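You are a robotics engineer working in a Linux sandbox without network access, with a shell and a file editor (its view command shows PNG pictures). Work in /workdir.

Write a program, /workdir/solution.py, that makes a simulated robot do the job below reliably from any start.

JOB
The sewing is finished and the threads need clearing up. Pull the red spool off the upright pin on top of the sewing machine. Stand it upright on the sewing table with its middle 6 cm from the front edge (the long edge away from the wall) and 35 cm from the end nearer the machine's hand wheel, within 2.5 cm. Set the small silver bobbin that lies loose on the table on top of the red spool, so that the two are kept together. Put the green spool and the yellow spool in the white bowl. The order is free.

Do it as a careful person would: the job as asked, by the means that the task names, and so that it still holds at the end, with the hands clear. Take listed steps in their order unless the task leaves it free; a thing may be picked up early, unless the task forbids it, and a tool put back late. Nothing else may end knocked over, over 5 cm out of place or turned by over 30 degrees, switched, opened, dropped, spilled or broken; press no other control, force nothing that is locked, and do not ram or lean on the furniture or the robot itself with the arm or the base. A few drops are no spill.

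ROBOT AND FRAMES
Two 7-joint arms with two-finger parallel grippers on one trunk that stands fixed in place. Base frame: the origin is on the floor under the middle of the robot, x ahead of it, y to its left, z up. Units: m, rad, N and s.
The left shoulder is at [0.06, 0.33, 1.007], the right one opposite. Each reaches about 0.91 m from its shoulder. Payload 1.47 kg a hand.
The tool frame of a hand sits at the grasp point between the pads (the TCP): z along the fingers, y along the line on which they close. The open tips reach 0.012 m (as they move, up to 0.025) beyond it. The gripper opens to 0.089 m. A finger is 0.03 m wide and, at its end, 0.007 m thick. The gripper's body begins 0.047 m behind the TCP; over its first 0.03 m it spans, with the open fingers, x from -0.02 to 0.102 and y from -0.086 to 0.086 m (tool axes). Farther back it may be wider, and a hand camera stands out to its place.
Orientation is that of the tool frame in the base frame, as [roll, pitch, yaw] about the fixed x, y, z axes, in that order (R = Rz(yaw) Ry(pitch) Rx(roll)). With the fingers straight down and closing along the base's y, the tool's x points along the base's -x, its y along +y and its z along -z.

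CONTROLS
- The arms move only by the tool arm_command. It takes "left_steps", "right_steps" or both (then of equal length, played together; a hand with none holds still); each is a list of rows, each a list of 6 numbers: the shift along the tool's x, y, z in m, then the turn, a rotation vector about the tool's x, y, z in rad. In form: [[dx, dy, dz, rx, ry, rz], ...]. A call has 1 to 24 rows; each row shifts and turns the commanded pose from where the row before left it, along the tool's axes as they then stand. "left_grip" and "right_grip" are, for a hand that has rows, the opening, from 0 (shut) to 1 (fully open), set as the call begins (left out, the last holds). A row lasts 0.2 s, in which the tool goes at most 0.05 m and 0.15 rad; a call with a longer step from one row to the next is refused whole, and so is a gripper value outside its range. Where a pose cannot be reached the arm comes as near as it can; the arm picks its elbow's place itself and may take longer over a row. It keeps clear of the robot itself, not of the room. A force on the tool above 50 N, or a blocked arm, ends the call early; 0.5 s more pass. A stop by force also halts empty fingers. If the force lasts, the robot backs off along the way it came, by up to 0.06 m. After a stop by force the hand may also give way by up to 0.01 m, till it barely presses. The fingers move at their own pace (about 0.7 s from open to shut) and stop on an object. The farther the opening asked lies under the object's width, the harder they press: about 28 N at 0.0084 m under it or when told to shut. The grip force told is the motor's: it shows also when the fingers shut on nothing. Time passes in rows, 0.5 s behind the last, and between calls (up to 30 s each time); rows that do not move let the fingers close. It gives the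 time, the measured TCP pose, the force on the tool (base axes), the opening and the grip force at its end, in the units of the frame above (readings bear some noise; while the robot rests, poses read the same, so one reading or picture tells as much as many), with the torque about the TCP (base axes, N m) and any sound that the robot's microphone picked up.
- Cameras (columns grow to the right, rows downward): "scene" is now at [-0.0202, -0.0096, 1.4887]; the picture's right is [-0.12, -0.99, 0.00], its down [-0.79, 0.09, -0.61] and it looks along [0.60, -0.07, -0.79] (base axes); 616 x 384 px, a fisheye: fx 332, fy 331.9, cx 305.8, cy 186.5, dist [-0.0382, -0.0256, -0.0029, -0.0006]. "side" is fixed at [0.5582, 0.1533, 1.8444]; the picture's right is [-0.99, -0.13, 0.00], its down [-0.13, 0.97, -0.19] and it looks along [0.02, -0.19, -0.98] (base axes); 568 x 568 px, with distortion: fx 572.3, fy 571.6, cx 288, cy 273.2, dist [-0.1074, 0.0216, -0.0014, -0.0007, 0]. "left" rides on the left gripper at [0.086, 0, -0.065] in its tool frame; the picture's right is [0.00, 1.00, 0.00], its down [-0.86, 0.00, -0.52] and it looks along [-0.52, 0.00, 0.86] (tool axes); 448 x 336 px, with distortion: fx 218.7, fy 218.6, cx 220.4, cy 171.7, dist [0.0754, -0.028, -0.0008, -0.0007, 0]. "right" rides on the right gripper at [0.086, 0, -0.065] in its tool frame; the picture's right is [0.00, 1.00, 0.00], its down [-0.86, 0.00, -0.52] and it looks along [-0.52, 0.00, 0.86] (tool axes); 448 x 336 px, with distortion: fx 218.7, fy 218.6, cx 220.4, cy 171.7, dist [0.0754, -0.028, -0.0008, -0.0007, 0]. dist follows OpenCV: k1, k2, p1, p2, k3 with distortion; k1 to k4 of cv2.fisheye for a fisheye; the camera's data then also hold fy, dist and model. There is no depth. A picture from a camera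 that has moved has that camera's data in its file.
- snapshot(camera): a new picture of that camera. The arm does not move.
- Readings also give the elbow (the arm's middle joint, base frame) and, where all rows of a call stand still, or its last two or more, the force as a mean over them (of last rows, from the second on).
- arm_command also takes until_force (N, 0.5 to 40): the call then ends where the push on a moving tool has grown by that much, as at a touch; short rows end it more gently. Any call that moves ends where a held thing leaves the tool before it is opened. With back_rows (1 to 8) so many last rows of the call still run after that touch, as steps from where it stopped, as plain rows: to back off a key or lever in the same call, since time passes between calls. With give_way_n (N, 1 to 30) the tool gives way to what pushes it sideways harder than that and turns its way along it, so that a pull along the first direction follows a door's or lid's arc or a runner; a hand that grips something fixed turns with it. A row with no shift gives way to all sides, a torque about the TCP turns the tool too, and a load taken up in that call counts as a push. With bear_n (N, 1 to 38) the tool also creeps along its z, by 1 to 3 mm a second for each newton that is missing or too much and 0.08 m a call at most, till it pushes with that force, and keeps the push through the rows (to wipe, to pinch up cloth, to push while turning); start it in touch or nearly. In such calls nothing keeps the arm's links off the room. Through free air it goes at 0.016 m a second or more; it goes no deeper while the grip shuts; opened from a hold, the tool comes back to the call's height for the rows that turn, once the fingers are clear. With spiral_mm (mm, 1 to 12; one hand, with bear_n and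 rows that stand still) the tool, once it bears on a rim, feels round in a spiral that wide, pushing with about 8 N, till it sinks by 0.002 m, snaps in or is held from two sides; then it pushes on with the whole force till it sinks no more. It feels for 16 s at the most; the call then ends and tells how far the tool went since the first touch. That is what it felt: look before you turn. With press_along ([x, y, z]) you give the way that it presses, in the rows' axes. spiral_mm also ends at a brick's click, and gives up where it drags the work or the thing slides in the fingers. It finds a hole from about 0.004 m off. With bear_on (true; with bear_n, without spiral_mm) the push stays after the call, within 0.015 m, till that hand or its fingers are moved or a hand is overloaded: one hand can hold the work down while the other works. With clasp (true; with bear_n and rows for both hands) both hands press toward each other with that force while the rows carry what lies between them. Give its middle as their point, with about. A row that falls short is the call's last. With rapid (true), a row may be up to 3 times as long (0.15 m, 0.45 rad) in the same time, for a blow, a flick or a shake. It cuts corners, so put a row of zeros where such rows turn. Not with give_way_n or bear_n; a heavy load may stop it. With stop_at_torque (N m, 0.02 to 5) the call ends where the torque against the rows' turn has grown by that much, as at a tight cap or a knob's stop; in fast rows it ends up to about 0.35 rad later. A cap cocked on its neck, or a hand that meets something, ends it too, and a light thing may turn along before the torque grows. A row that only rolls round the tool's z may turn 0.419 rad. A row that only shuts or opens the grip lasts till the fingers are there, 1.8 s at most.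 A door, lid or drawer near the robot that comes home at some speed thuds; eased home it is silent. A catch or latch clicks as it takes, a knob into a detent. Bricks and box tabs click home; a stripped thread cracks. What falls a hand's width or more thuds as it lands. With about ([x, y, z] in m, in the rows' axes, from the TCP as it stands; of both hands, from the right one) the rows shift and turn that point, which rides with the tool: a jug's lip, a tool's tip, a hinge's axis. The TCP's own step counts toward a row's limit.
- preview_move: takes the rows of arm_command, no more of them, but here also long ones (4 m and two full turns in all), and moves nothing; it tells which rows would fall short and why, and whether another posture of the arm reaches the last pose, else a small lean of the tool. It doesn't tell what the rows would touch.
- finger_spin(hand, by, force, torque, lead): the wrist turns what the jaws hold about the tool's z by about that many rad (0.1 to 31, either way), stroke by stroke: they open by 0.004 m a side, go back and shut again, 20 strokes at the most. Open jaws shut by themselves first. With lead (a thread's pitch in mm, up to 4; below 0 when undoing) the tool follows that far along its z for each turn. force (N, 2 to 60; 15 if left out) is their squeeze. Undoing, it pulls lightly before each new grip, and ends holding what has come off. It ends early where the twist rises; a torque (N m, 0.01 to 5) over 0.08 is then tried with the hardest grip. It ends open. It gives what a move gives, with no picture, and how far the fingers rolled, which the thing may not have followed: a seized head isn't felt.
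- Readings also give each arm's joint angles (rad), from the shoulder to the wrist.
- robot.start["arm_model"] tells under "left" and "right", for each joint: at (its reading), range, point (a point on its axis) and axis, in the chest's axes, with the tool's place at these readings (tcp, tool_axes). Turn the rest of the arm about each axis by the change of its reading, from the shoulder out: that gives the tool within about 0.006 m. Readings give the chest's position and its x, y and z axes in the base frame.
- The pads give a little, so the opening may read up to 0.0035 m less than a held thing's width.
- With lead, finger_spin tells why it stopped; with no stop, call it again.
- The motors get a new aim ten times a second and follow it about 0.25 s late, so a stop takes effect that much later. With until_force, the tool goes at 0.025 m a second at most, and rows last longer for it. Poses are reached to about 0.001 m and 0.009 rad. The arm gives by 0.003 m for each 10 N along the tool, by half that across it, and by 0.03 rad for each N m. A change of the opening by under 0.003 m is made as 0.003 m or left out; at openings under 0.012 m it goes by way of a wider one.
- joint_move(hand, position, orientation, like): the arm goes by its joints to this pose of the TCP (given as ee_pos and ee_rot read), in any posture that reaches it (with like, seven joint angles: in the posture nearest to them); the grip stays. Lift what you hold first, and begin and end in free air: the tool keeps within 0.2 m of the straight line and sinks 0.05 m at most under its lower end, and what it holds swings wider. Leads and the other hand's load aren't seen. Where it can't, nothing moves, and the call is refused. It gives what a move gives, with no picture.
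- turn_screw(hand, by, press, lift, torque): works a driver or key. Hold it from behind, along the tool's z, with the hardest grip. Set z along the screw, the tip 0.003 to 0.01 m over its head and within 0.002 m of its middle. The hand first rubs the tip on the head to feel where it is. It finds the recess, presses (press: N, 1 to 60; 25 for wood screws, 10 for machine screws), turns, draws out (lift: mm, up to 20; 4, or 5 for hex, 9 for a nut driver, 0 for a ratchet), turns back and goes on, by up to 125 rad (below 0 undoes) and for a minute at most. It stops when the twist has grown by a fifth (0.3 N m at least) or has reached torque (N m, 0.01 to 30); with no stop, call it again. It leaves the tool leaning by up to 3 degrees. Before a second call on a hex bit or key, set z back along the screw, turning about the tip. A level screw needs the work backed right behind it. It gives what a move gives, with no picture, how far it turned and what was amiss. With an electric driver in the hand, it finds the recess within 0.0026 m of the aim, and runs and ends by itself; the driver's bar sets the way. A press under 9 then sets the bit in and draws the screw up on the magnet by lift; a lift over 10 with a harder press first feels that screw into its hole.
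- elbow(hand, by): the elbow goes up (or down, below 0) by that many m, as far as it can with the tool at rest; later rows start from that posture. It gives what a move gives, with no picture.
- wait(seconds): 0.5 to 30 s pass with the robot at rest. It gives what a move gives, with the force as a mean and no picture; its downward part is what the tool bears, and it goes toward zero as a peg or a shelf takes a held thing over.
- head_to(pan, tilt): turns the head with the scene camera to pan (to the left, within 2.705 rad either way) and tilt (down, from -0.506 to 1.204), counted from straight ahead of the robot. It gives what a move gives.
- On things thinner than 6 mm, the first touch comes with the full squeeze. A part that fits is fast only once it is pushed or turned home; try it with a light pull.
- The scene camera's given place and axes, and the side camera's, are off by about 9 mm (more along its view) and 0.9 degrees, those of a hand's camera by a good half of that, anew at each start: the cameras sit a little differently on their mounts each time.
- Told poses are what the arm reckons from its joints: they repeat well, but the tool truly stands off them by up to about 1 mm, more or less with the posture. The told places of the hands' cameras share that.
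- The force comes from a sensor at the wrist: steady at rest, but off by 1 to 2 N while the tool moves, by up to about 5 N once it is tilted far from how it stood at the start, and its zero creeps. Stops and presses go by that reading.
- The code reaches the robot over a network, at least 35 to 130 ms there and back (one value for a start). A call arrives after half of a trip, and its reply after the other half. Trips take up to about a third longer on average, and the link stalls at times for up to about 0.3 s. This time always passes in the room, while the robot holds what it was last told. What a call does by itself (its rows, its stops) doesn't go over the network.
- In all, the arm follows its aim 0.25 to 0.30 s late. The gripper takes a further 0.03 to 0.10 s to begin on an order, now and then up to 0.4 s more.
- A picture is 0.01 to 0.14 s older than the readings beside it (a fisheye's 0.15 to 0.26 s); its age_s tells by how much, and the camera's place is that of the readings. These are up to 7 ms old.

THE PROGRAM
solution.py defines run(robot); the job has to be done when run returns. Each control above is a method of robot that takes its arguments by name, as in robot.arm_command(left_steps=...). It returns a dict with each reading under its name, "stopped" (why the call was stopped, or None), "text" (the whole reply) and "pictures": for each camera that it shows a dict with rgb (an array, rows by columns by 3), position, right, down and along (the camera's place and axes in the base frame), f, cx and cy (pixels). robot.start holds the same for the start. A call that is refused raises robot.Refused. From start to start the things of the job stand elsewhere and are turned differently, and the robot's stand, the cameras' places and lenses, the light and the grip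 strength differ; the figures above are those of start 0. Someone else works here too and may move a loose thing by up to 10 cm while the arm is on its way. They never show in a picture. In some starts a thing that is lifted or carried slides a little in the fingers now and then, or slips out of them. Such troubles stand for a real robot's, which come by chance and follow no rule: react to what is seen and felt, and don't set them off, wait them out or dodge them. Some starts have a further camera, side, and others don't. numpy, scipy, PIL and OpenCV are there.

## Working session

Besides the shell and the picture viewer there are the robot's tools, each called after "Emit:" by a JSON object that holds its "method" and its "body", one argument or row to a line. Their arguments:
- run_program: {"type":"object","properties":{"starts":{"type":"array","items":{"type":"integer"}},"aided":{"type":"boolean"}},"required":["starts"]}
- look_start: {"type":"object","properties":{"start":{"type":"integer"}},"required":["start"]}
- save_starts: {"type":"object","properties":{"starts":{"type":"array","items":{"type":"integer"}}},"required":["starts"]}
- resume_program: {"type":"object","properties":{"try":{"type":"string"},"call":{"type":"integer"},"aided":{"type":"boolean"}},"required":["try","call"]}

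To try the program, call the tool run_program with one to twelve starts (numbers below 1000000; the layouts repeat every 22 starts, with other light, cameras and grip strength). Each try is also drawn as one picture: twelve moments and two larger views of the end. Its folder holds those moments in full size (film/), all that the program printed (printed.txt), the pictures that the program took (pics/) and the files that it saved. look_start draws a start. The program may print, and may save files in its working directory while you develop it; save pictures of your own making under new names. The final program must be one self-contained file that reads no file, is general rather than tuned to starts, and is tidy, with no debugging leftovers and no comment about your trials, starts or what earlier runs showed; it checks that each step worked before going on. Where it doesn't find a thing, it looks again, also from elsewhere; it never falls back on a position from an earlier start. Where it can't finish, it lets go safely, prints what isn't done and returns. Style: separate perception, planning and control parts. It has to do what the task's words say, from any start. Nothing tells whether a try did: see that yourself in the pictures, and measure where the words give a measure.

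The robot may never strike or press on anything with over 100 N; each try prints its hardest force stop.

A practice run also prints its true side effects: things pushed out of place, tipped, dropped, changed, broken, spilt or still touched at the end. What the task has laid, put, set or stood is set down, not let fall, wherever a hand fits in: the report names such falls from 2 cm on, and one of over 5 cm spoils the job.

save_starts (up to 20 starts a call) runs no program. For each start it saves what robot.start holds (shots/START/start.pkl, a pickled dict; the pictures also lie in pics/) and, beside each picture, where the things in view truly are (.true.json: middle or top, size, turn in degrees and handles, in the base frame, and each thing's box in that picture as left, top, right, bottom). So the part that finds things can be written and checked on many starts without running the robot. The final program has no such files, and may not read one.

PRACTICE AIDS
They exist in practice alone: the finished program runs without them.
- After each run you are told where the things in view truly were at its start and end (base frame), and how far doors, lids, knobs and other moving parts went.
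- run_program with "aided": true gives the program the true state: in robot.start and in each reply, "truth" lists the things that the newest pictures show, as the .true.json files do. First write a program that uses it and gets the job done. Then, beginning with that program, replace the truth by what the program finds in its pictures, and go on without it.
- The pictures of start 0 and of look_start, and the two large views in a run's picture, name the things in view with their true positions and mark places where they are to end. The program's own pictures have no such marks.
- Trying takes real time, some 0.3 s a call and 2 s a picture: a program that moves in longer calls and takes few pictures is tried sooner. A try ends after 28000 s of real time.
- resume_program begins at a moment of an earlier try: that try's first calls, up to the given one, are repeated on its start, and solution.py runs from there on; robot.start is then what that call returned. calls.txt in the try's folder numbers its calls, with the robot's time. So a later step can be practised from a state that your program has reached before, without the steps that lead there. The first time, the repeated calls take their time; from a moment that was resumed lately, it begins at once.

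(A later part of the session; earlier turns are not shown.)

```bash
cd /workdir && sed -n 1,330p src/c_percept.py
```

```text
# ======================================================================================
# Perception
# ======================================================================================

def ramp(value, low, high):
    return np.clip((value - low) / (high - low), 0, 1)


def hues(colour):
    """Log ratios red/green and green/blue, which do not depend on brightness."""
    logs = np.log(colour + 8.0)
    return logs[..., 0] - logs[..., 1], logs[..., 1] - logs[..., 2]


def warmth(colour):
    return sum(hues(colour))


def thread_share(colour, name):
    """How surely each pixel shows thread of that colour, from 0 to 1."""
    rg, gb = hues(colour)
    if name == "green":
        return ramp(-rg, 0.08, 0.28) * ramp(gb, -0.05, 0.1)
    if name == "yellow":
        return ramp(gb - rg, 0.22, 0.48) * ramp(rg, -0.05, 0.08) * ramp(gb, 0.4, 0.55)
    return ramp(rg - gb, 0.35, 0.7) * ramp(rg, 0.45, 0.6)


def white_share(colour, level):
    """How surely each pixel is white, given the picture's usual brightness."""
    return ramp(colour.min(-1) / level, 0.75, 1.25)


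def climb(score, start, steps, halvings):
    """Pattern search for the best score."""
    point, steps = np.array(start, float), np.array(steps, float)
    best = score(point)
    for _ in range(halvings + 1):
        for _ in range(12):
            trials = point + np.vstack([np.diag(steps), -np.diag(steps)])
            scores = [score(trial) for trial in trials]
            if max(scores) <= best:
                break
            best, point = max(scores), trials[int(np.argmax(scores))]
        steps /= 2
    return best, point


class Calibration:
    """The table's pose in the base frame and how each camera truly sits on its mount."""

    CAMERAS = ("scene",) + HANDS
    SPREAD = np.array([[0.008, 0.008, 0.012] + [0.016] * 3] + [[0.004, 0.004, 0.008] + [0.007] * 3] * 2)

    def __init__(self):
        self.table = np.array([0.0, 0.0, USUAL_TABLE_HEIGHT, 0.0])  # x, y, z, yaw
        self.mounts = np.zeros((3, 6))                              # shift and turn, camera axes
        self.sightings = []

    def frame(self):
        return self.table[:3], Rotation.from_euler("z", self.table[3]).as_matrix()

    def camera_pose(self, view):
        origin, axes = self.frame()
        mount = self.mounts[self.CAMERAS.index(view.camera)]
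        position = view.told_position + view.told_axes @ mount[:3]
        turned = view.told_axes @ Rotation.from_rotvec(mount[3:]).as_matrix()
        return (position - origin) @ axes, axes.T @ turned

    def locate_table(self, view):
        """Search a wide view for the wooden top with the machine's dark plate on it."""
        self.table, self.sightings = np.array([0.0, 0.0, USUAL_TABLE_HEIGHT, 0.0]), []
        patch = Patch(view, (0.8, 0.0, 0.0), 1.2, 0.005)
        wood = ndimage.uniform_filter(ramp(warmth(patch.colour), 0.25, 0.45) * patch.valid, 3)
        points, normals = edge_samples(view.position, 0.03, every=True)[:2]
        grid = np.array(list(itertools.product(np.arange(0.5, 1.1, 0.01), np.arange(-0.4, 0.5, 0.01))))
        best = -1.0
        for yaw in np.radians(np.arange(-24, 25, 3)):
            turn = Rotation.from_euler("z", yaw).as_matrix()[:2, :2]
            inside, outside = (
                patch.look_up(wood, grid[:, None] + (points + side * normals)[:, :2] @ turn.T)
                for side in (0.018, -0.018))
            scores = (inside - outside).mean(1)
            if scores.max() > best:
                best, found = scores.max(), (*grid[scores.argmax()], USUAL_TABLE_HEIGHT, yaw)
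        self.table = np.array(found)
        return best > 0.3

    def add(self, view, solids):
        """Refine the calibration with the edges of the table and the plate in this view."""
        self.sightings.append(Sighting(view, solids))
        same = [sighting for sighting in self.sightings if sighting.view.camera == view.camera]
        fresh = len(same) <= 3
        for span in (0.024, 0.012, 0.006) if fresh else (0.006,):
            for sighting in same if fresh else same[-1:]:
                sighting.find_edges(span)
            self.solve(span)

    def misfit(self, values):
        """Errors of the edges and the parameters' offsets from their priors, in units of spread."""
        self.table, self.mounts = values[:4], values[4:].reshape(3, 6)
        edges = np.concatenate([sighting.errors() for sighting in self.sightings])
        return edges, np.r_[(self.table[2] - USUAL_TABLE_HEIGHT) / 0.004, (self.mounts / self.SPREAD).ravel()]

    def solve(self, span):
        """Gauss-Newton steps that weigh outlying edges down ever more."""
        values = np.r_[self.table, self.mounts.ravel()]
        for scale in np.geomspace(span / 0.002, 1.0, 5):
            edges, priors = self.misfit(values)
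            errors = np.r_[edges, priors]
            slopes = np.array([np.concatenate(self.misfit(values + 1e-5 * unit)) - errors
                               for unit in np.eye(len(values))]) / 1e-5
            weighted = slopes * np.r_[0.5 / (1 + (edges / scale) ** 2), np.ones(len(priors))]
            values = values - np.linalg.solve(weighted @ slopes.T + 400 * np.eye(len(values)), weighted @ errors)
        self.misfit(values)


class View:
    """One picture, with its camera placed in the table frame by the current calibration."""

    def __init__(self, camera, picture, calibration, hand_solids=()):
        self.camera, self.calibration, self.hand_solids = camera, calibration, hand_solids
        self.image = cv2.GaussianBlur(np.asarray(picture["rgb"], np.float32), (0, 0), 0.6)
        self.level = max(float(np.median(self.image.max(-1))), 1.0)
        self.told_position = np.array(picture["position"], float)
        told = np.column_stack([picture[key] for key in ("right", "down", "along")])
        self.told_axes = Rotation.from_matrix(told).as_matrix()
        self.focal = np.array([picture["f"], picture.get("fy", picture["f"])], float)
        self.middle = np.array([picture["cx"], picture["cy"]], float)
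        self.lens = np.array(picture.get("dist", np.zeros(5)), float)
        self.fisheye = picture.get("model") == "fisheye"

    @property
    def position(self):
        return self.calibration.camera_pose(self)[0]

    def in_camera(self, points):
        position, axes = self.calibration.camera_pose(self)
        return (points - position) @ axes

    def project(self, points):
        """Pixels of the points, and whether each lies in the picture."""
        local = self.in_camera(points)
        flat = local[..., :2] / np.maximum(local[..., 2:], 1e-4)
        r = np.maximum(np.linalg.norm(flat, axis=-1, keepdims=True), 1e-9)
        if self.fisheye:
            angle = np.arctan(r)
            bent = flat / r * angle * np.polyval([*self.lens[::-1], 1], angle ** 2)
        else:
            k1, k2, p1, p2, k3 = self.lens
            bent = flat * (np.polyval([k3, k2, k1, 1], r ** 2) + 2 * flat @ [[p2], [p1]])
            bent += r ** 2 * [p2, p1]
        pixels = bent * self.focal + self.middle
        size = np.array(self.image.shape[1::-1])
        return pixels, (r[..., 0] < 1.6) & ((pixels > 1) & (pixels < size - 2)).all(-1)

    def colours(self, points):
        """Colours at a two-dimensional array of points, and whether each lies in the picture."""
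        pixels, inside = self.project(points)
        pixels = np.where(inside[..., None], pixels, 0).astype(np.float32)
        return cv2.remap(self.image, pixels, None, cv2.INTER_LINEAR), inside

    def slant(self, point):
        """Angle between the vertical and the line of sight to a point."""
        offset = self.position - point
        return math.atan2(math.hypot(*offset[:2]), offset[2])

    def blur(self, point):
        """How far off a place may be that is measured in this view."""
        pixel = np.linalg.norm(self.position - point) / self.focal[0]
        return (0.001 + pixel) / max(math.cos(self.slant(point)), 0.2) ** 2

    def sees(self, solid, others):
        """The share of a solid that lies in the picture and is not hidden by the others."""
        if self.position[2] < solid.outline[:, 2].max() + 0.02:
            return 0.0
        patch = Patch(self, solid.centre, 0.09, 0.0015, others)
        outline = patch.fill(patch.blank(), solid.outline) > 0
        return (outline & patch.valid).sum() / max(outline.sum(), 1)

    def finger_outlines(self):
        origin, axes = self.calibration.frame()
        return [(outline - origin) @ axes for outline in self.hand_solids]


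class Patch:
    """A view redrawn on a square of a level plane, as if seen from straight above."""

    def __init__(self, view, centre, half, step, solids=()):
        self.view, self.height, self.step = view, centre[2], step
        self.eye = view.position
        self.corner = np.array(centre[:2]) - half
        ticks = np.arange(0, 2 * half, step)
        self.xy = self.corner + np.stack(np.meshgrid(ticks, ticks), -1)
        self.colour, self.valid = view.colours(
            np.dstack([self.xy, np.full(self.xy.shape[:2], self.height)]))
        hidden = self.blank()
        for outline in [solid.outline for solid in solids] + view.finger_outlines():
            low, high = outline[:, 2].min(), outline[:, 2].max()
            if high > self.height + 0.003 and low < self.eye[2]:
                self.fill(hidden, np.c_[outline[:, :2], np.maximum(outline[:, 2], self.height)])
        self.valid &= cv2.dilate(hidden, None, iterations=math.ceil(0.002 / step)) == 0

    def blank(self):
        return np.zeros(self.valid.shape, np.uint8)

    def cells(self, points):
        """Grid coordinates at which the points are seen."""
        drop = np.maximum(self.eye[2] - points[..., 2:], 0.004)
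        seen = self.eye + (points - self.eye) * (self.eye[2] - self.height) / drop
        return (seen[..., :2] - self.corner) / self.step

    def fill(self, canvas, points, value=1):
        corners = np.round(np.clip(self.cells(points), -3e4, 3e4) * 8).astype(np.int32)
        return cv2.fillConvexPoly(canvas, cv2.convexHull(corners), value, shift=3)

    def look_up(self, layer, xy):
        cells = np.clip(np.round((xy - self.corner) / self.step).astype(int), 0, len(layer) - 1)
        return layer[cells[..., 1], cells[..., 0]]

    def covers(self, xs, ys, margin=0.0):
        x, y = self.xy[..., 0], self.xy[..., 1]
        return (x > xs[0] - margin) & (x < xs[1] + margin) & (y > ys[0] - margin) & (y < ys[1] + margin)

    def surroundings(self, outline, gap):
        """The visible part of a band that runs around an outline at some gap."""
        distance = ndimage.distance_transform_edt(outline == 0) * self.step
        return self.valid & (distance > gap) & (distance < gap + 0.007)

    def raised(self, xy, height):
        """The point at that height which is seen at xy in the patch."""
        share = (self.eye[2] - height) / (self.eye[2] - self.height)
        return np.r_[self.eye[:2] + (xy - self.eye[:2]) * share, height]


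def edge_samples(eye, spacing, every=False):
    """Points on the outlines of the table and the plate, with level normals toward the wood."""
    points, normals = [], []
    for bounds, wood_inside in (((TABLE_X, TABLE_Y), True), ((PLATE_X, PLATE_Y), False)):
        for across, end in itertools.product((0, 1), (0, 1)):
            inward = np.eye(3)[across] * (1 - 2 * end)
            line = bounds[across][end]
            eye_inside = (eye[across] - line) * inward[across] > 0
            if wood_inside and not (eye_inside or every):
                continue
            height = -0.004 if wood_inside else PLATE_TOP if eye_inside else 0.0015
            low, high = bounds[1 - across]
            for along in np.arange(low + 0.015, high - 0.012, spacing * (2 if wood_inside else 1)):
                points.append((line, along, height) if across == 0 else (along, line, height))
                normals.append(inward if wood_inside else -inward)
    return np.array(points), np.array(normals)


class Sighting:
    """Lines of sight of one view to where the wood ends, each paired with a modelled edge."""

    def __init__(self, view, solids):
        self.view, self.solids = view, solids
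        self.rays = self.points = self.normals = np.zeros((0, 3))

    def find_edges(self, span):
        view = self.view
        points, normals = edge_samples(view.position, 0.02)
        pixel = np.linalg.norm(points - view.position, axis=1) / view.focal[0]
        offsets = np.linspace(-1, 1, 61) * (span + 3 * pixel[:, None])
        lines = points[:, None] + offsets[..., None] * normals[:, None]
        strips = [view.colours(lines + shift * np.cross(normals, UP)[:, None])
                  for shift in np.linspace(-0.006, 0.006, 7)]
        colour = np.mean([strip[0] for strip in strips], 0)
        plan = Patch(view, (0.0, 0.11, 0.0), 0.52, 0.004, self.solids)
        usable = (strips[3][1] & plan.look_up(plan.valid, lines[..., :2])).all(1)
        other, wood = colour[:, :8].mean(1), colour[:, -8:].mean(1)
        usable &= (warmth(wood) > 0.1) & (warmth(wood) - warmth(other) > 0.12)
        ratio = np.maximum(other[:, 0] / (other[:, 2] + 1), 1.0)
        profile = colour[..., 0] - ratio[:, None] * colour[..., 2]
        found = []
        for index in np.flatnonzero(usable):
            blur = pixel[index] / (offsets[index, 1] - offsets[index, 0])
            slope = ndimage.gaussian_filter1d(profile[index], blur, order=1, mode="nearest")
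            weights = np.maximum(slope - 0.5 * slope.max(), 0)
            weights *= np.abs(np.arange(len(slope)) - slope.argmax()) < 3 * blur
            found.append((weights + 1e-9) @ lines[index] / (weights + 1e-9).sum())
        rays = view.in_camera(np.reshape(found, (-1, 3)))
        self.rays = rays / np.linalg.norm(rays, axis=1, keepdims=True)
        self.points, self.normals = points[usable], normals[usable]

    def errors(self):
        position, axes = self.view.calibration.camera_pose(self.view)
        rays = self.rays @ axes.T
        lengths = (self.points[:, 2] - position[2]) / rays[:, 2]
        errors = ((position + lengths[:, None] * rays - self.points) * self.normals).sum(1)
        return errors / np.hypot(0.0006, 0.6 * lengths / self.view.focal[0])


def blobs(patch, mask):
    """Middle and area of each connected part of a mask, the largest first."""
    count, _, stats, middles = cv2.connectedComponentsWithStats(mask.astype(np.uint8))
    order = sorted(range(1, count), key=lambda index: -stats[index, cv2.CC_STAT_AREA])
    return [(patch.corner + middles[index] * patch.step,
             stats[index, cv2.CC_STAT_AREA] * patch.step ** 2) for index in order]


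class SpoolFit:
    """Scores poses of a spool by how well its outline explains a patch."""

    # Flange, thread and cap, each as rings of (distance from the spool's middle, radius).
    PARTS = (((-0.0235, 0.0145), (-0.0215, 0.0145)),
             ((-0.0215, 0.0112), (-0.0145, 0.0133), (0.0195, 0.0133), (0.025, 0.0098)),
             ((0.025, 0.008), (0.028, 0.008)))

    def __init__(self, patch, name, on_white=False):
        self.patch = patch
        self.thread = (2 * thread_share(patch.colour, name) - 1) * patch.valid
        white = 2 * white_share(patch.colour, patch.view.level) - 1
        self.cap = white * patch.valid * (0.0 if on_white else 1.0)
        self.flange = np.maximum(self.cap, 0)

    def labels(self, spool):
        ring = circle(0.0, spool.axis, 1.0)
        canvas = self.patch.blank()
        parts = list(enumerate(self.PARTS, 1))
        for label, rings in parts if spool.axis @ (self.patch.eye - spool.centre) > 0 else parts[::-1]:
            self.patch.fill(canvas, np.vstack([spool.at(z) + r * ring for z, r in rings]), label)
        return canvas

    def score(self, spool):
        labels = self.labels(spool)
        return sum(layer[labels == label].sum()
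                   for label, layer in enumerate((self.flange, self.thread, self.cap), 1))
```

```bash
cd /workdir && sed -n 331,660p src/c_percept.py
```

```text
    def explained(self, spool):
        """The share of the thread in the patch that lies within the spool's outline."""
        return (self.labels(spool)[self.thread > 0] > 0).sum() / max((self.thread > 0).sum(), 1)

    def quality(self, spool):
        """How well the thread fills its outline and nothing around it, and the share that is visible."""
        labels = self.labels(spool)
        inside, around = self.patch.valid & (labels == 2), self.patch.surroundings(labels, 0.004)
        if not inside.any():
            return 0.0, 0.0
        stray = (self.thread[around] > 0).sum() / max(around.sum(), 1)
        return (self.thread[inside] > 0).mean() - stray, inside.sum() / (labels == 2).sum()


def fit_spool(view, name, point, support, solids, bowl=None, known=None):
    """Fit a standing or lying spool around a point; gives it and the share of it that is seen."""
    patch = Patch(view, point, 0.055, 0.0006 if view.camera in HANDS else 0.0012, solids)
    if bowl is not None:
        patch.valid &= patch.fill(patch.blank(), bowl.rim) > 0
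    fit = SpoolFit(patch, name, on_white=bowl is not None)

    def standing(values):
        return Thing(name, np.r_[values, support + SPOOL.half])

    def lying(values):
        return Thing(name, np.r_[values[:2], support + 0.0143], heading(values[2]))

    score, values = climb(lambda v: fit.score(standing(v)),
                          patch.raised(point[:2], support + SPOOL.half)[:2], (0.004, 0.004), 4)
    spool = standing(values)
    # Seen aslant, a spool that lies along the line of sight looks much like a standing one.
    doubt = 0.03 if view.camera in HANDS else 0.3
    if known is not None and not known.upright and np.linalg.norm((known.centre - spool.centre)[:2]) < 0.02:
        doubt = -doubt
    elif support == PIN_SEAT or (view.camera not in HANDS and fit.explained(spool) > 0.9):
        doubt = math.inf
    if doubt < math.inf:
        xy = patch.raised(point[:2], support + 0.0143)[:2]
        angle = max(np.arange(0, math.tau, math.tau / 16), key=lambda a: fit.score(lying([*xy, a])))
        other, values = max((climb(lambda v: fit.score(lying(v)), [*xy, a], (0.003, 0.003, 0.2), 3)
                             for a in (angle, angle + math.pi)), key=lambda result: result[0])
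        if other - score > doubt * abs(score):
            spool = lying(values)
    match, visible = fit.quality(spool)
    return (spool, visible) if match > 0.5 else (None, 0.0)


def spool_on_pin(view, name):
    seat = (PIN_SEAT + SPOOL.half) * UP
    if view.position[2] > seat[2] + 0.05:
        patch = Patch(view, seat, 0.035, 0.001)
        for xy, area in blobs(patch, patch.valid & (thread_share(patch.colour, name) > 0.5))[:1]:
            spool, visible = fit_spool(view, name, np.r_[xy, seat[2]], PIN_SEAT, ())
            if spool is not None and area > 2e-4 and np.linalg.norm(spool.centre[:2]) < 0.012:
                return spool, visible
    return None, 0.0


def find_spool(plan, name, known, bowl, solids, others):
    """A spool in the bowl or on the table, and the share of it that is seen."""
    view = plan.view
    mask = plan.valid & plan.covers(TABLE_X, TABLE_Y, 0.03) & (thread_share(plan.colour, name) > 0.5)
    for xy, area in blobs(plan, ndimage.binary_opening(mask, np.ones((2, 2))))[:3]:
        if not 1.2e-4 < area < 4e-3:
            continue
        point = plan.raised(xy, Bowl.FLOOR + SPOOL.half)
        if bowl is not None and bowl.holds(point):
            spool, visible = fit_spool(view, name, point, Bowl.FLOOR, solids + others, bowl, known)
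            return (spool, visible) if spool is not None else (Thing(name, point), 0.5)
        hiding = solids + ([] if bowl is None else [bowl])
        spool, visible = fit_spool(view, name, np.r_[xy, plan.height], ground_height(xy), hiding, None, known)
        if spool is not None and within(spool.centre, TABLE_X, TABLE_Y, 0.01):
            return spool, visible
    return None, 0.0


def outline_contrast(patch, points, gap):
    """Mean colour step across a closed outline, and the share of the outline that is seen."""
    cells = patch.cells(points)
    normals = np.roll(cells, 1, 0) - np.roll(cells, -1, 0)
    normals = normals[:, ::-1] * (1, -1) / (np.linalg.norm(normals, axis=1, keepdims=True) + 1e-9)
    sides = (cells + np.array([-1, 1])[:, None, None] * normals * gap / patch.step).astype(np.float32)
    colour = cv2.remap(patch.colour, sides, None, cv2.INTER_LINEAR)
    seen = cv2.remap(patch.valid.astype(np.uint8), sides, None, cv2.INTER_NEAREST).all(0)
    steps = np.linalg.norm(np.log((colour[0] + 8) / (colour[1] + 8)), axis=1)
    steps += 2 * np.abs(warmth(colour[0]) - warmth(colour[1]))
    return np.where(seen, np.tanh(steps), 0.2).mean(), seen.mean()


def find_bowl(view, solids, known):
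    """The bowl, as a large white disc on the table, and the share of its rim that is seen."""
    patch = Patch(view, (0.0, 0.11, Bowl.HEIGHT), 0.52, 0.004, solids)
    pale = ramp(warmth(patch.colour), 0.45, 0.3) * ramp(patch.colour.min(-1) / view.level, 0.5, 0.8)
    white = (pale * (0.5 + white_share(patch.colour, view.level)) - 0.4) * patch.valid
    radius = np.hypot(*np.mgrid[-24:25, -24:25]) * patch.step
    inner, ring = radius < Bowl.RADIUS, (radius > Bowl.RADIUS) & (radius < Bowl.RADIUS + 0.02)
    response = cv2.filter2D(white.astype(np.float32), -1, inner / inner.sum() - ring / ring.sum())
    response[~patch.covers(TABLE_X, TABLE_Y, -0.02)] = 0
    if known is not None and view.camera in HANDS:  # from close by, pale cloth can pass for it
        response[np.linalg.norm(patch.xy - known.centre[:2], axis=-1) > 0.13] = 0
    if response.max() < 0.3:
        return None, 0.0
    xy = patch.xy.reshape(-1, 2)[response.argmax()]
    patch = Patch(view, (*xy, Bowl.HEIGHT), 0.11, 0.001, solids)
    gap = max(0.002, 1.2 * np.linalg.norm(patch.eye - Bowl(xy).centre) / view.focal[0])
    starts = xy + np.array(list(itertools.product(np.arange(-0.018, 0.019, 0.003), repeat=2)))

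    def contrast(values):
        return outline_contrast(patch, Bowl(values).rim, gap)

    start = max(starts, key=lambda values: contrast(values)[0])
    score, xy = climb(lambda values: contrast(values)[0], start, (0.002, 0.002), 2)
    return (Bowl(xy), contrast(xy)[1]) if score > 0.45 else (None, 0.0)


def bare_wood(patch):
    """The part of a patch in which only the table's top is to be seen."""
    top, plate = (patch.fill(patch.blank(), box.outline[1::2]) for box in (TABLE, PLATE))
    margin = math.ceil(0.002 / patch.step)
    return patch.valid & (cv2.erode(top & ~plate, None, iterations=margin) > 0)


class BobbinFit:
    """Scores poses of a bobbin by how well its outline covers what is unlike the wood.

    Lying flat, it shows a grey face. On its rim only the core is grey, and the faces are dark.
    """

    # Two flanges and the core, each as (from, to, radius) along the axis.
    CORE = (-0.005, 0.005, 0.005)
    PARTS = ((-0.006, -0.0048, BOBBIN.radius), CORE, (0.0048, 0.006, BOBBIN.radius))

    def __init__(self, patch, xy):
        self.patch, self.wood = patch, bare_wood(patch)
        warm = warmth(patch.colour)
        near = self.wood & (np.linalg.norm(patch.xy - xy, axis=-1) < 0.012)
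        usual = np.median(warm[self.wood]) if near.any() else 0.0
        self.contrast = usual - np.percentile(warm[near], 20) if near.any() else 0.0
        self.grey = (2 * ramp((usual - warm) / max(self.contrast, 0.1), 0.3, 0.7) - 1) * self.wood
        plain = np.median(patch.colour[self.wood], 0) if near.any() else 0.0
        around = cv2.medianBlur(np.where(self.wood[..., None], patch.colour, plain).astype(np.uint8), 91)
        self.greyer = (warmth(around) - warm) * self.wood
        darker = np.log((around.mean(-1) + 8) / (patch.colour.mean(-1) + 8))
        self.unlike = (2 * ramp(np.maximum(self.greyer / 0.12, darker / 0.27), 0.6, 1.4) - 1) * self.wood

    def outline(self, bobbin, parts=PARTS):
        ring, canvas = circle(0.0, bobbin.axis, 1.0), self.patch.blank()
        for *ends, radius in parts:
            self.patch.fill(canvas, np.vstack([bobbin.at(end) + radius * ring for end in ends]))
        return canvas > 0

    def evidence(self, bobbin):
        return self.grey if bobbin.upright else self.unlike

    def score(self, bobbin):
        return self.evidence(bobbin)[self.outline(bobbin)].sum()

    def quality(self, bobbin):
        """How well it fills the outline, with wood around it, and the share that is visible."""
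        outline, shown = self.outline(bobbin), self.evidence(bobbin) > 0
        inside, around = self.wood & outline, self.wood & self.patch.surroundings(outline, 0.002)
        if inside.sum() <= 0.35 * outline.sum() or not around.any():
            return 0.0, 0.0
        match, visible = shown[inside].mean() - 2 * shown[around].mean(), self.patch.valid[outline].mean()
        if bobbin.upright:
            return match * ramp(self.contrast, 0, 0.17), visible
        core = self.outline(bobbin, [self.CORE])
        grey_core = (core & (self.greyer > 0.08)).sum() / max(core.sum(), 1)
        return match * ramp(grey_core, 0.1, 0.35) * ramp(visible, 0.7, 0.95), visible


def fit_bobbin(view, point, solids, centred=False):
    """Fit a bobbin, flat or on its rim, around a point; gives it, its match and its visible share."""
    patch = Patch(view, point, 0.036, 0.0005, solids)
    fit = BobbinFit(patch, point[:2])

    def flat(values):
        return Thing("bobbin", np.r_[values, BOBBIN.half])

    def on_rim(values):
        return Thing("bobbin", np.r_[values[:2], BOBBIN.radius], heading(values[2]))

    bobbin = flat(climb(lambda v: fit.score(flat(v)), patch.raised(point[:2], BOBBIN.half)[:2], (0.002, 0.002), 3)[1])
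    if fit.quality(bobbin)[0] < 0.75:
        xy = patch.raised(point[:2], BOBBIN.radius)[:2]
        _, values = max((climb(lambda v: fit.score(on_rim(v)), [*xy, angle], (0.003, 0.003, 0.3), 3)
                         for angle in np.arange(0, math.pi, math.pi / 4)), key=lambda result: result[0])
        if fit.quality(on_rim(values))[0] > fit.quality(bobbin)[0] + 0.15:
            bobbin = on_rim(values)
    if not centred and np.linalg.norm((bobbin.centre - point)[:2]) > 0.003 and fit.quality(bobbin)[0] > 0.2:
        return fit_bobbin(view, bobbin.centre, solids, centred=True)
    return (bobbin, *fit.quality(bobbin))


def find_bobbin(view, solids):
    """The bobbin, as a small grey or dark spot on the wood, and the share of it that is seen."""
    patch = Patch(view, (-0.05, -0.03, 1.5 * BOBBIN.half), 0.36, 0.0012, solids)
    wood = bare_wood(patch) & (np.linalg.norm(patch.xy - patch.eye[:2], axis=-1) < 0.4)
    radius = np.hypot(*np.mgrid[-20:21, -20:21]) * patch.step
    layers = np.dstack([warmth(patch.colour), 0.5 * np.log(patch.colour.mean(-1) + 8), np.ones(wood.shape)])
    means = []
    for kernel in (radius < 0.009, (radius > 0.015) & (radius < 0.024)):
        sums = cv2.filter2D((layers * wood[..., None]).astype(np.float32), -1, kernel / kernel.sum())
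        means.append(np.where(sums[..., 2:] > 0.3, sums[..., :2] / (sums[..., 2:] + 1e-6), np.nan))
    for response in np.nan_to_num(means[1] - means[0]).transpose(2, 0, 1) * wood:
        peaks = np.flatnonzero((response == ndimage.maximum_filter(response, 21)) & (response > 0.08))
        fits = [fit_bobbin(view, np.r_[patch.xy.reshape(-1, 2)[peak], patch.height], solids)
                for peak in sorted(peaks, key=lambda index: -response.flat[index])[:5]]
        fits = [fit for fit in fits if fit[1] > 0.68 and fit[2] > 0.8]
        if fits:
            return max(fits, key=lambda fit: fit[1] * fit[2])[::2]
    return None, 0.0


def bobbin_on_spool(view, spool):
    """The bobbin, if a grey disc that is wider than the spool's cap lies on a standing spool."""
    top = spool.at(SPOOL.half + 2 * BOBBIN.half)
    patch = Patch(view, top, 0.036, 0.0005)
    warm = warmth(patch.colour)
    radius = np.linalg.norm(patch.xy - top[:2], axis=-1)
    grey = patch.valid & (warm < np.percentile(warm[radius < 0.014], 15) + 0.15)

    def disc(xy):
        return circle(np.r_[xy, top[2]], UP, BOBBIN.radius, 32)

    def greyness(xy):
        return grey[patch.fill(patch.blank(), disc(xy)) > 0].mean()

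    def score(xy):
        return greyness(xy) + outline_contrast(patch, disc(xy), 0.0012)[0]

    ticks = np.arange(-0.008, 0.009, 0.004)
    start = max((top[:2] + shift for shift in itertools.product(ticks, ticks)), key=score)
    best, xy = climb(score, start, (0.002, 0.002), 2)
    if greyness(xy) > 0.68 and best - greyness(xy) > 0.5:
        return Thing("bobbin", np.r_[xy, top[2] - BOBBIN.half])
    return None


def held_bobbin(view, bobbin, azimuth):
    """The bobbin in the hand, which may have slid along the pads from where it was gripped."""
    top = bobbin.centre + BOBBIN.half * UP
    patch = Patch(view, top, 0.03, 0.0004)

    def score(slide):
        rim = circle(top + slide * heading(azimuth), UP, BOBBIN.radius, 48)
        return outline_contrast(patch, rim, 0.0008)[0] - 4 * abs(slide)

    slide = max(np.arange(-0.012, 0.0121, 0.0004), key=score)
    return replace(bobbin, centre=bobbin.centre + slide * heading(azimuth)) if score(slide) > 0.33 else bobbin


class Scene:
    """What is known of the bowl, the spools and the bobbin."""

    def __init__(self):
        self.things, self.errors = {}, {}

    @property
    def bowl(self):
        return self.things.get("bowl")

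    def solids(self, *but, margin=0.0):
        return [thing.solid(margin) for name, thing in self.things.items() if name not in but]

    def expect(self, thing):
        """Take it that a thing is there until a picture shows it."""
        self.things[thing.name], self.errors[thing.name] = thing, 0.004

    def forget(self, name):
        self.things.pop(name, None)

    def note(self, view, thing, visible):
        """Keep a sighting if it is sharp enough or shows that the thing has moved."""
        if thing is None or visible < 0.4 or (view.camera in HANDS and view.blur(thing.centre) > 0.008):
            return False
        error = view.blur(thing.centre) / visible ** 2
        known = self.things.get(thing.name)
        if (known is None or error < max(self.errors[thing.name], 0.004)
                or np.linalg.norm(thing.centre - known.centre) > 2.5 * error):
            self.things[thing.name], self.errors[thing.name] = thing, error
        return True

    def update(self, view, held=None):
        """Take in a view; gives the names of the things that it shows."""
        hiding = MACHINE + ([] if held is None else [held.solid(0.006)])
        seen = {"bowl"} if self.note(view, *find_bowl(view, hiding, self.bowl)) else set()
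        plan = Patch(view, (0.0, 0.11, 0.03), 0.52, 0.002, hiding)
        for name in SPOOLS:
            if held is None or name != held.name:
                found = spool_on_pin(view, name) if name == "red" else (None, 0.0)
                if found[0] is None:
                    found = find_spool(plan, name, self.things.get(name), self.bowl, hiding, self.solids(name, "bowl"))
                if self.note(view, *found):
                    seen.add(name)
        if view.camera in HANDS and (held is None or held.name != "bobbin"):
            if self.note(view, *self.seek_bobbin(view, hiding)):
                seen.add("bobbin")
        return seen

    def seek_bobbin(self, view, hiding):
        """Look where the bobbin was and, if it has gone, all over the table and on the red spool."""
        red, known = self.things.get("red"), self.things.get("bobbin")
        stacked = None
        top_in_view = (stands_on_table(red) and view.slant(red.centre) < 0.65
                       and view.sees(red.solid(), hiding + self.solids("red", "bobbin")) > 0.9)
        hiding = hiding + self.solids("bobbin", margin=0.002)
        if known is not None and known.bottom < SPOOL.half:
            if view.blur(known.centre) > 0.006:
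                return None, 0.0
            bobbin, match, visible = fit_bobbin(view, known.centre, hiding)
            if match > 0.5:
                return bobbin, visible
            if view.sees(known.solid(), hiding) < 0.9:
                return None, 0.0
        elif known is not None and stands_on_table(red) and not top_in_view:
            return None, 0.0
        elif top_in_view:
            stacked = bobbin_on_spool(view, red)
        if stacked is not None:
            return stacked, 1.0
        self.forget("bobbin")
        return find_bobbin(view, hiding)
```

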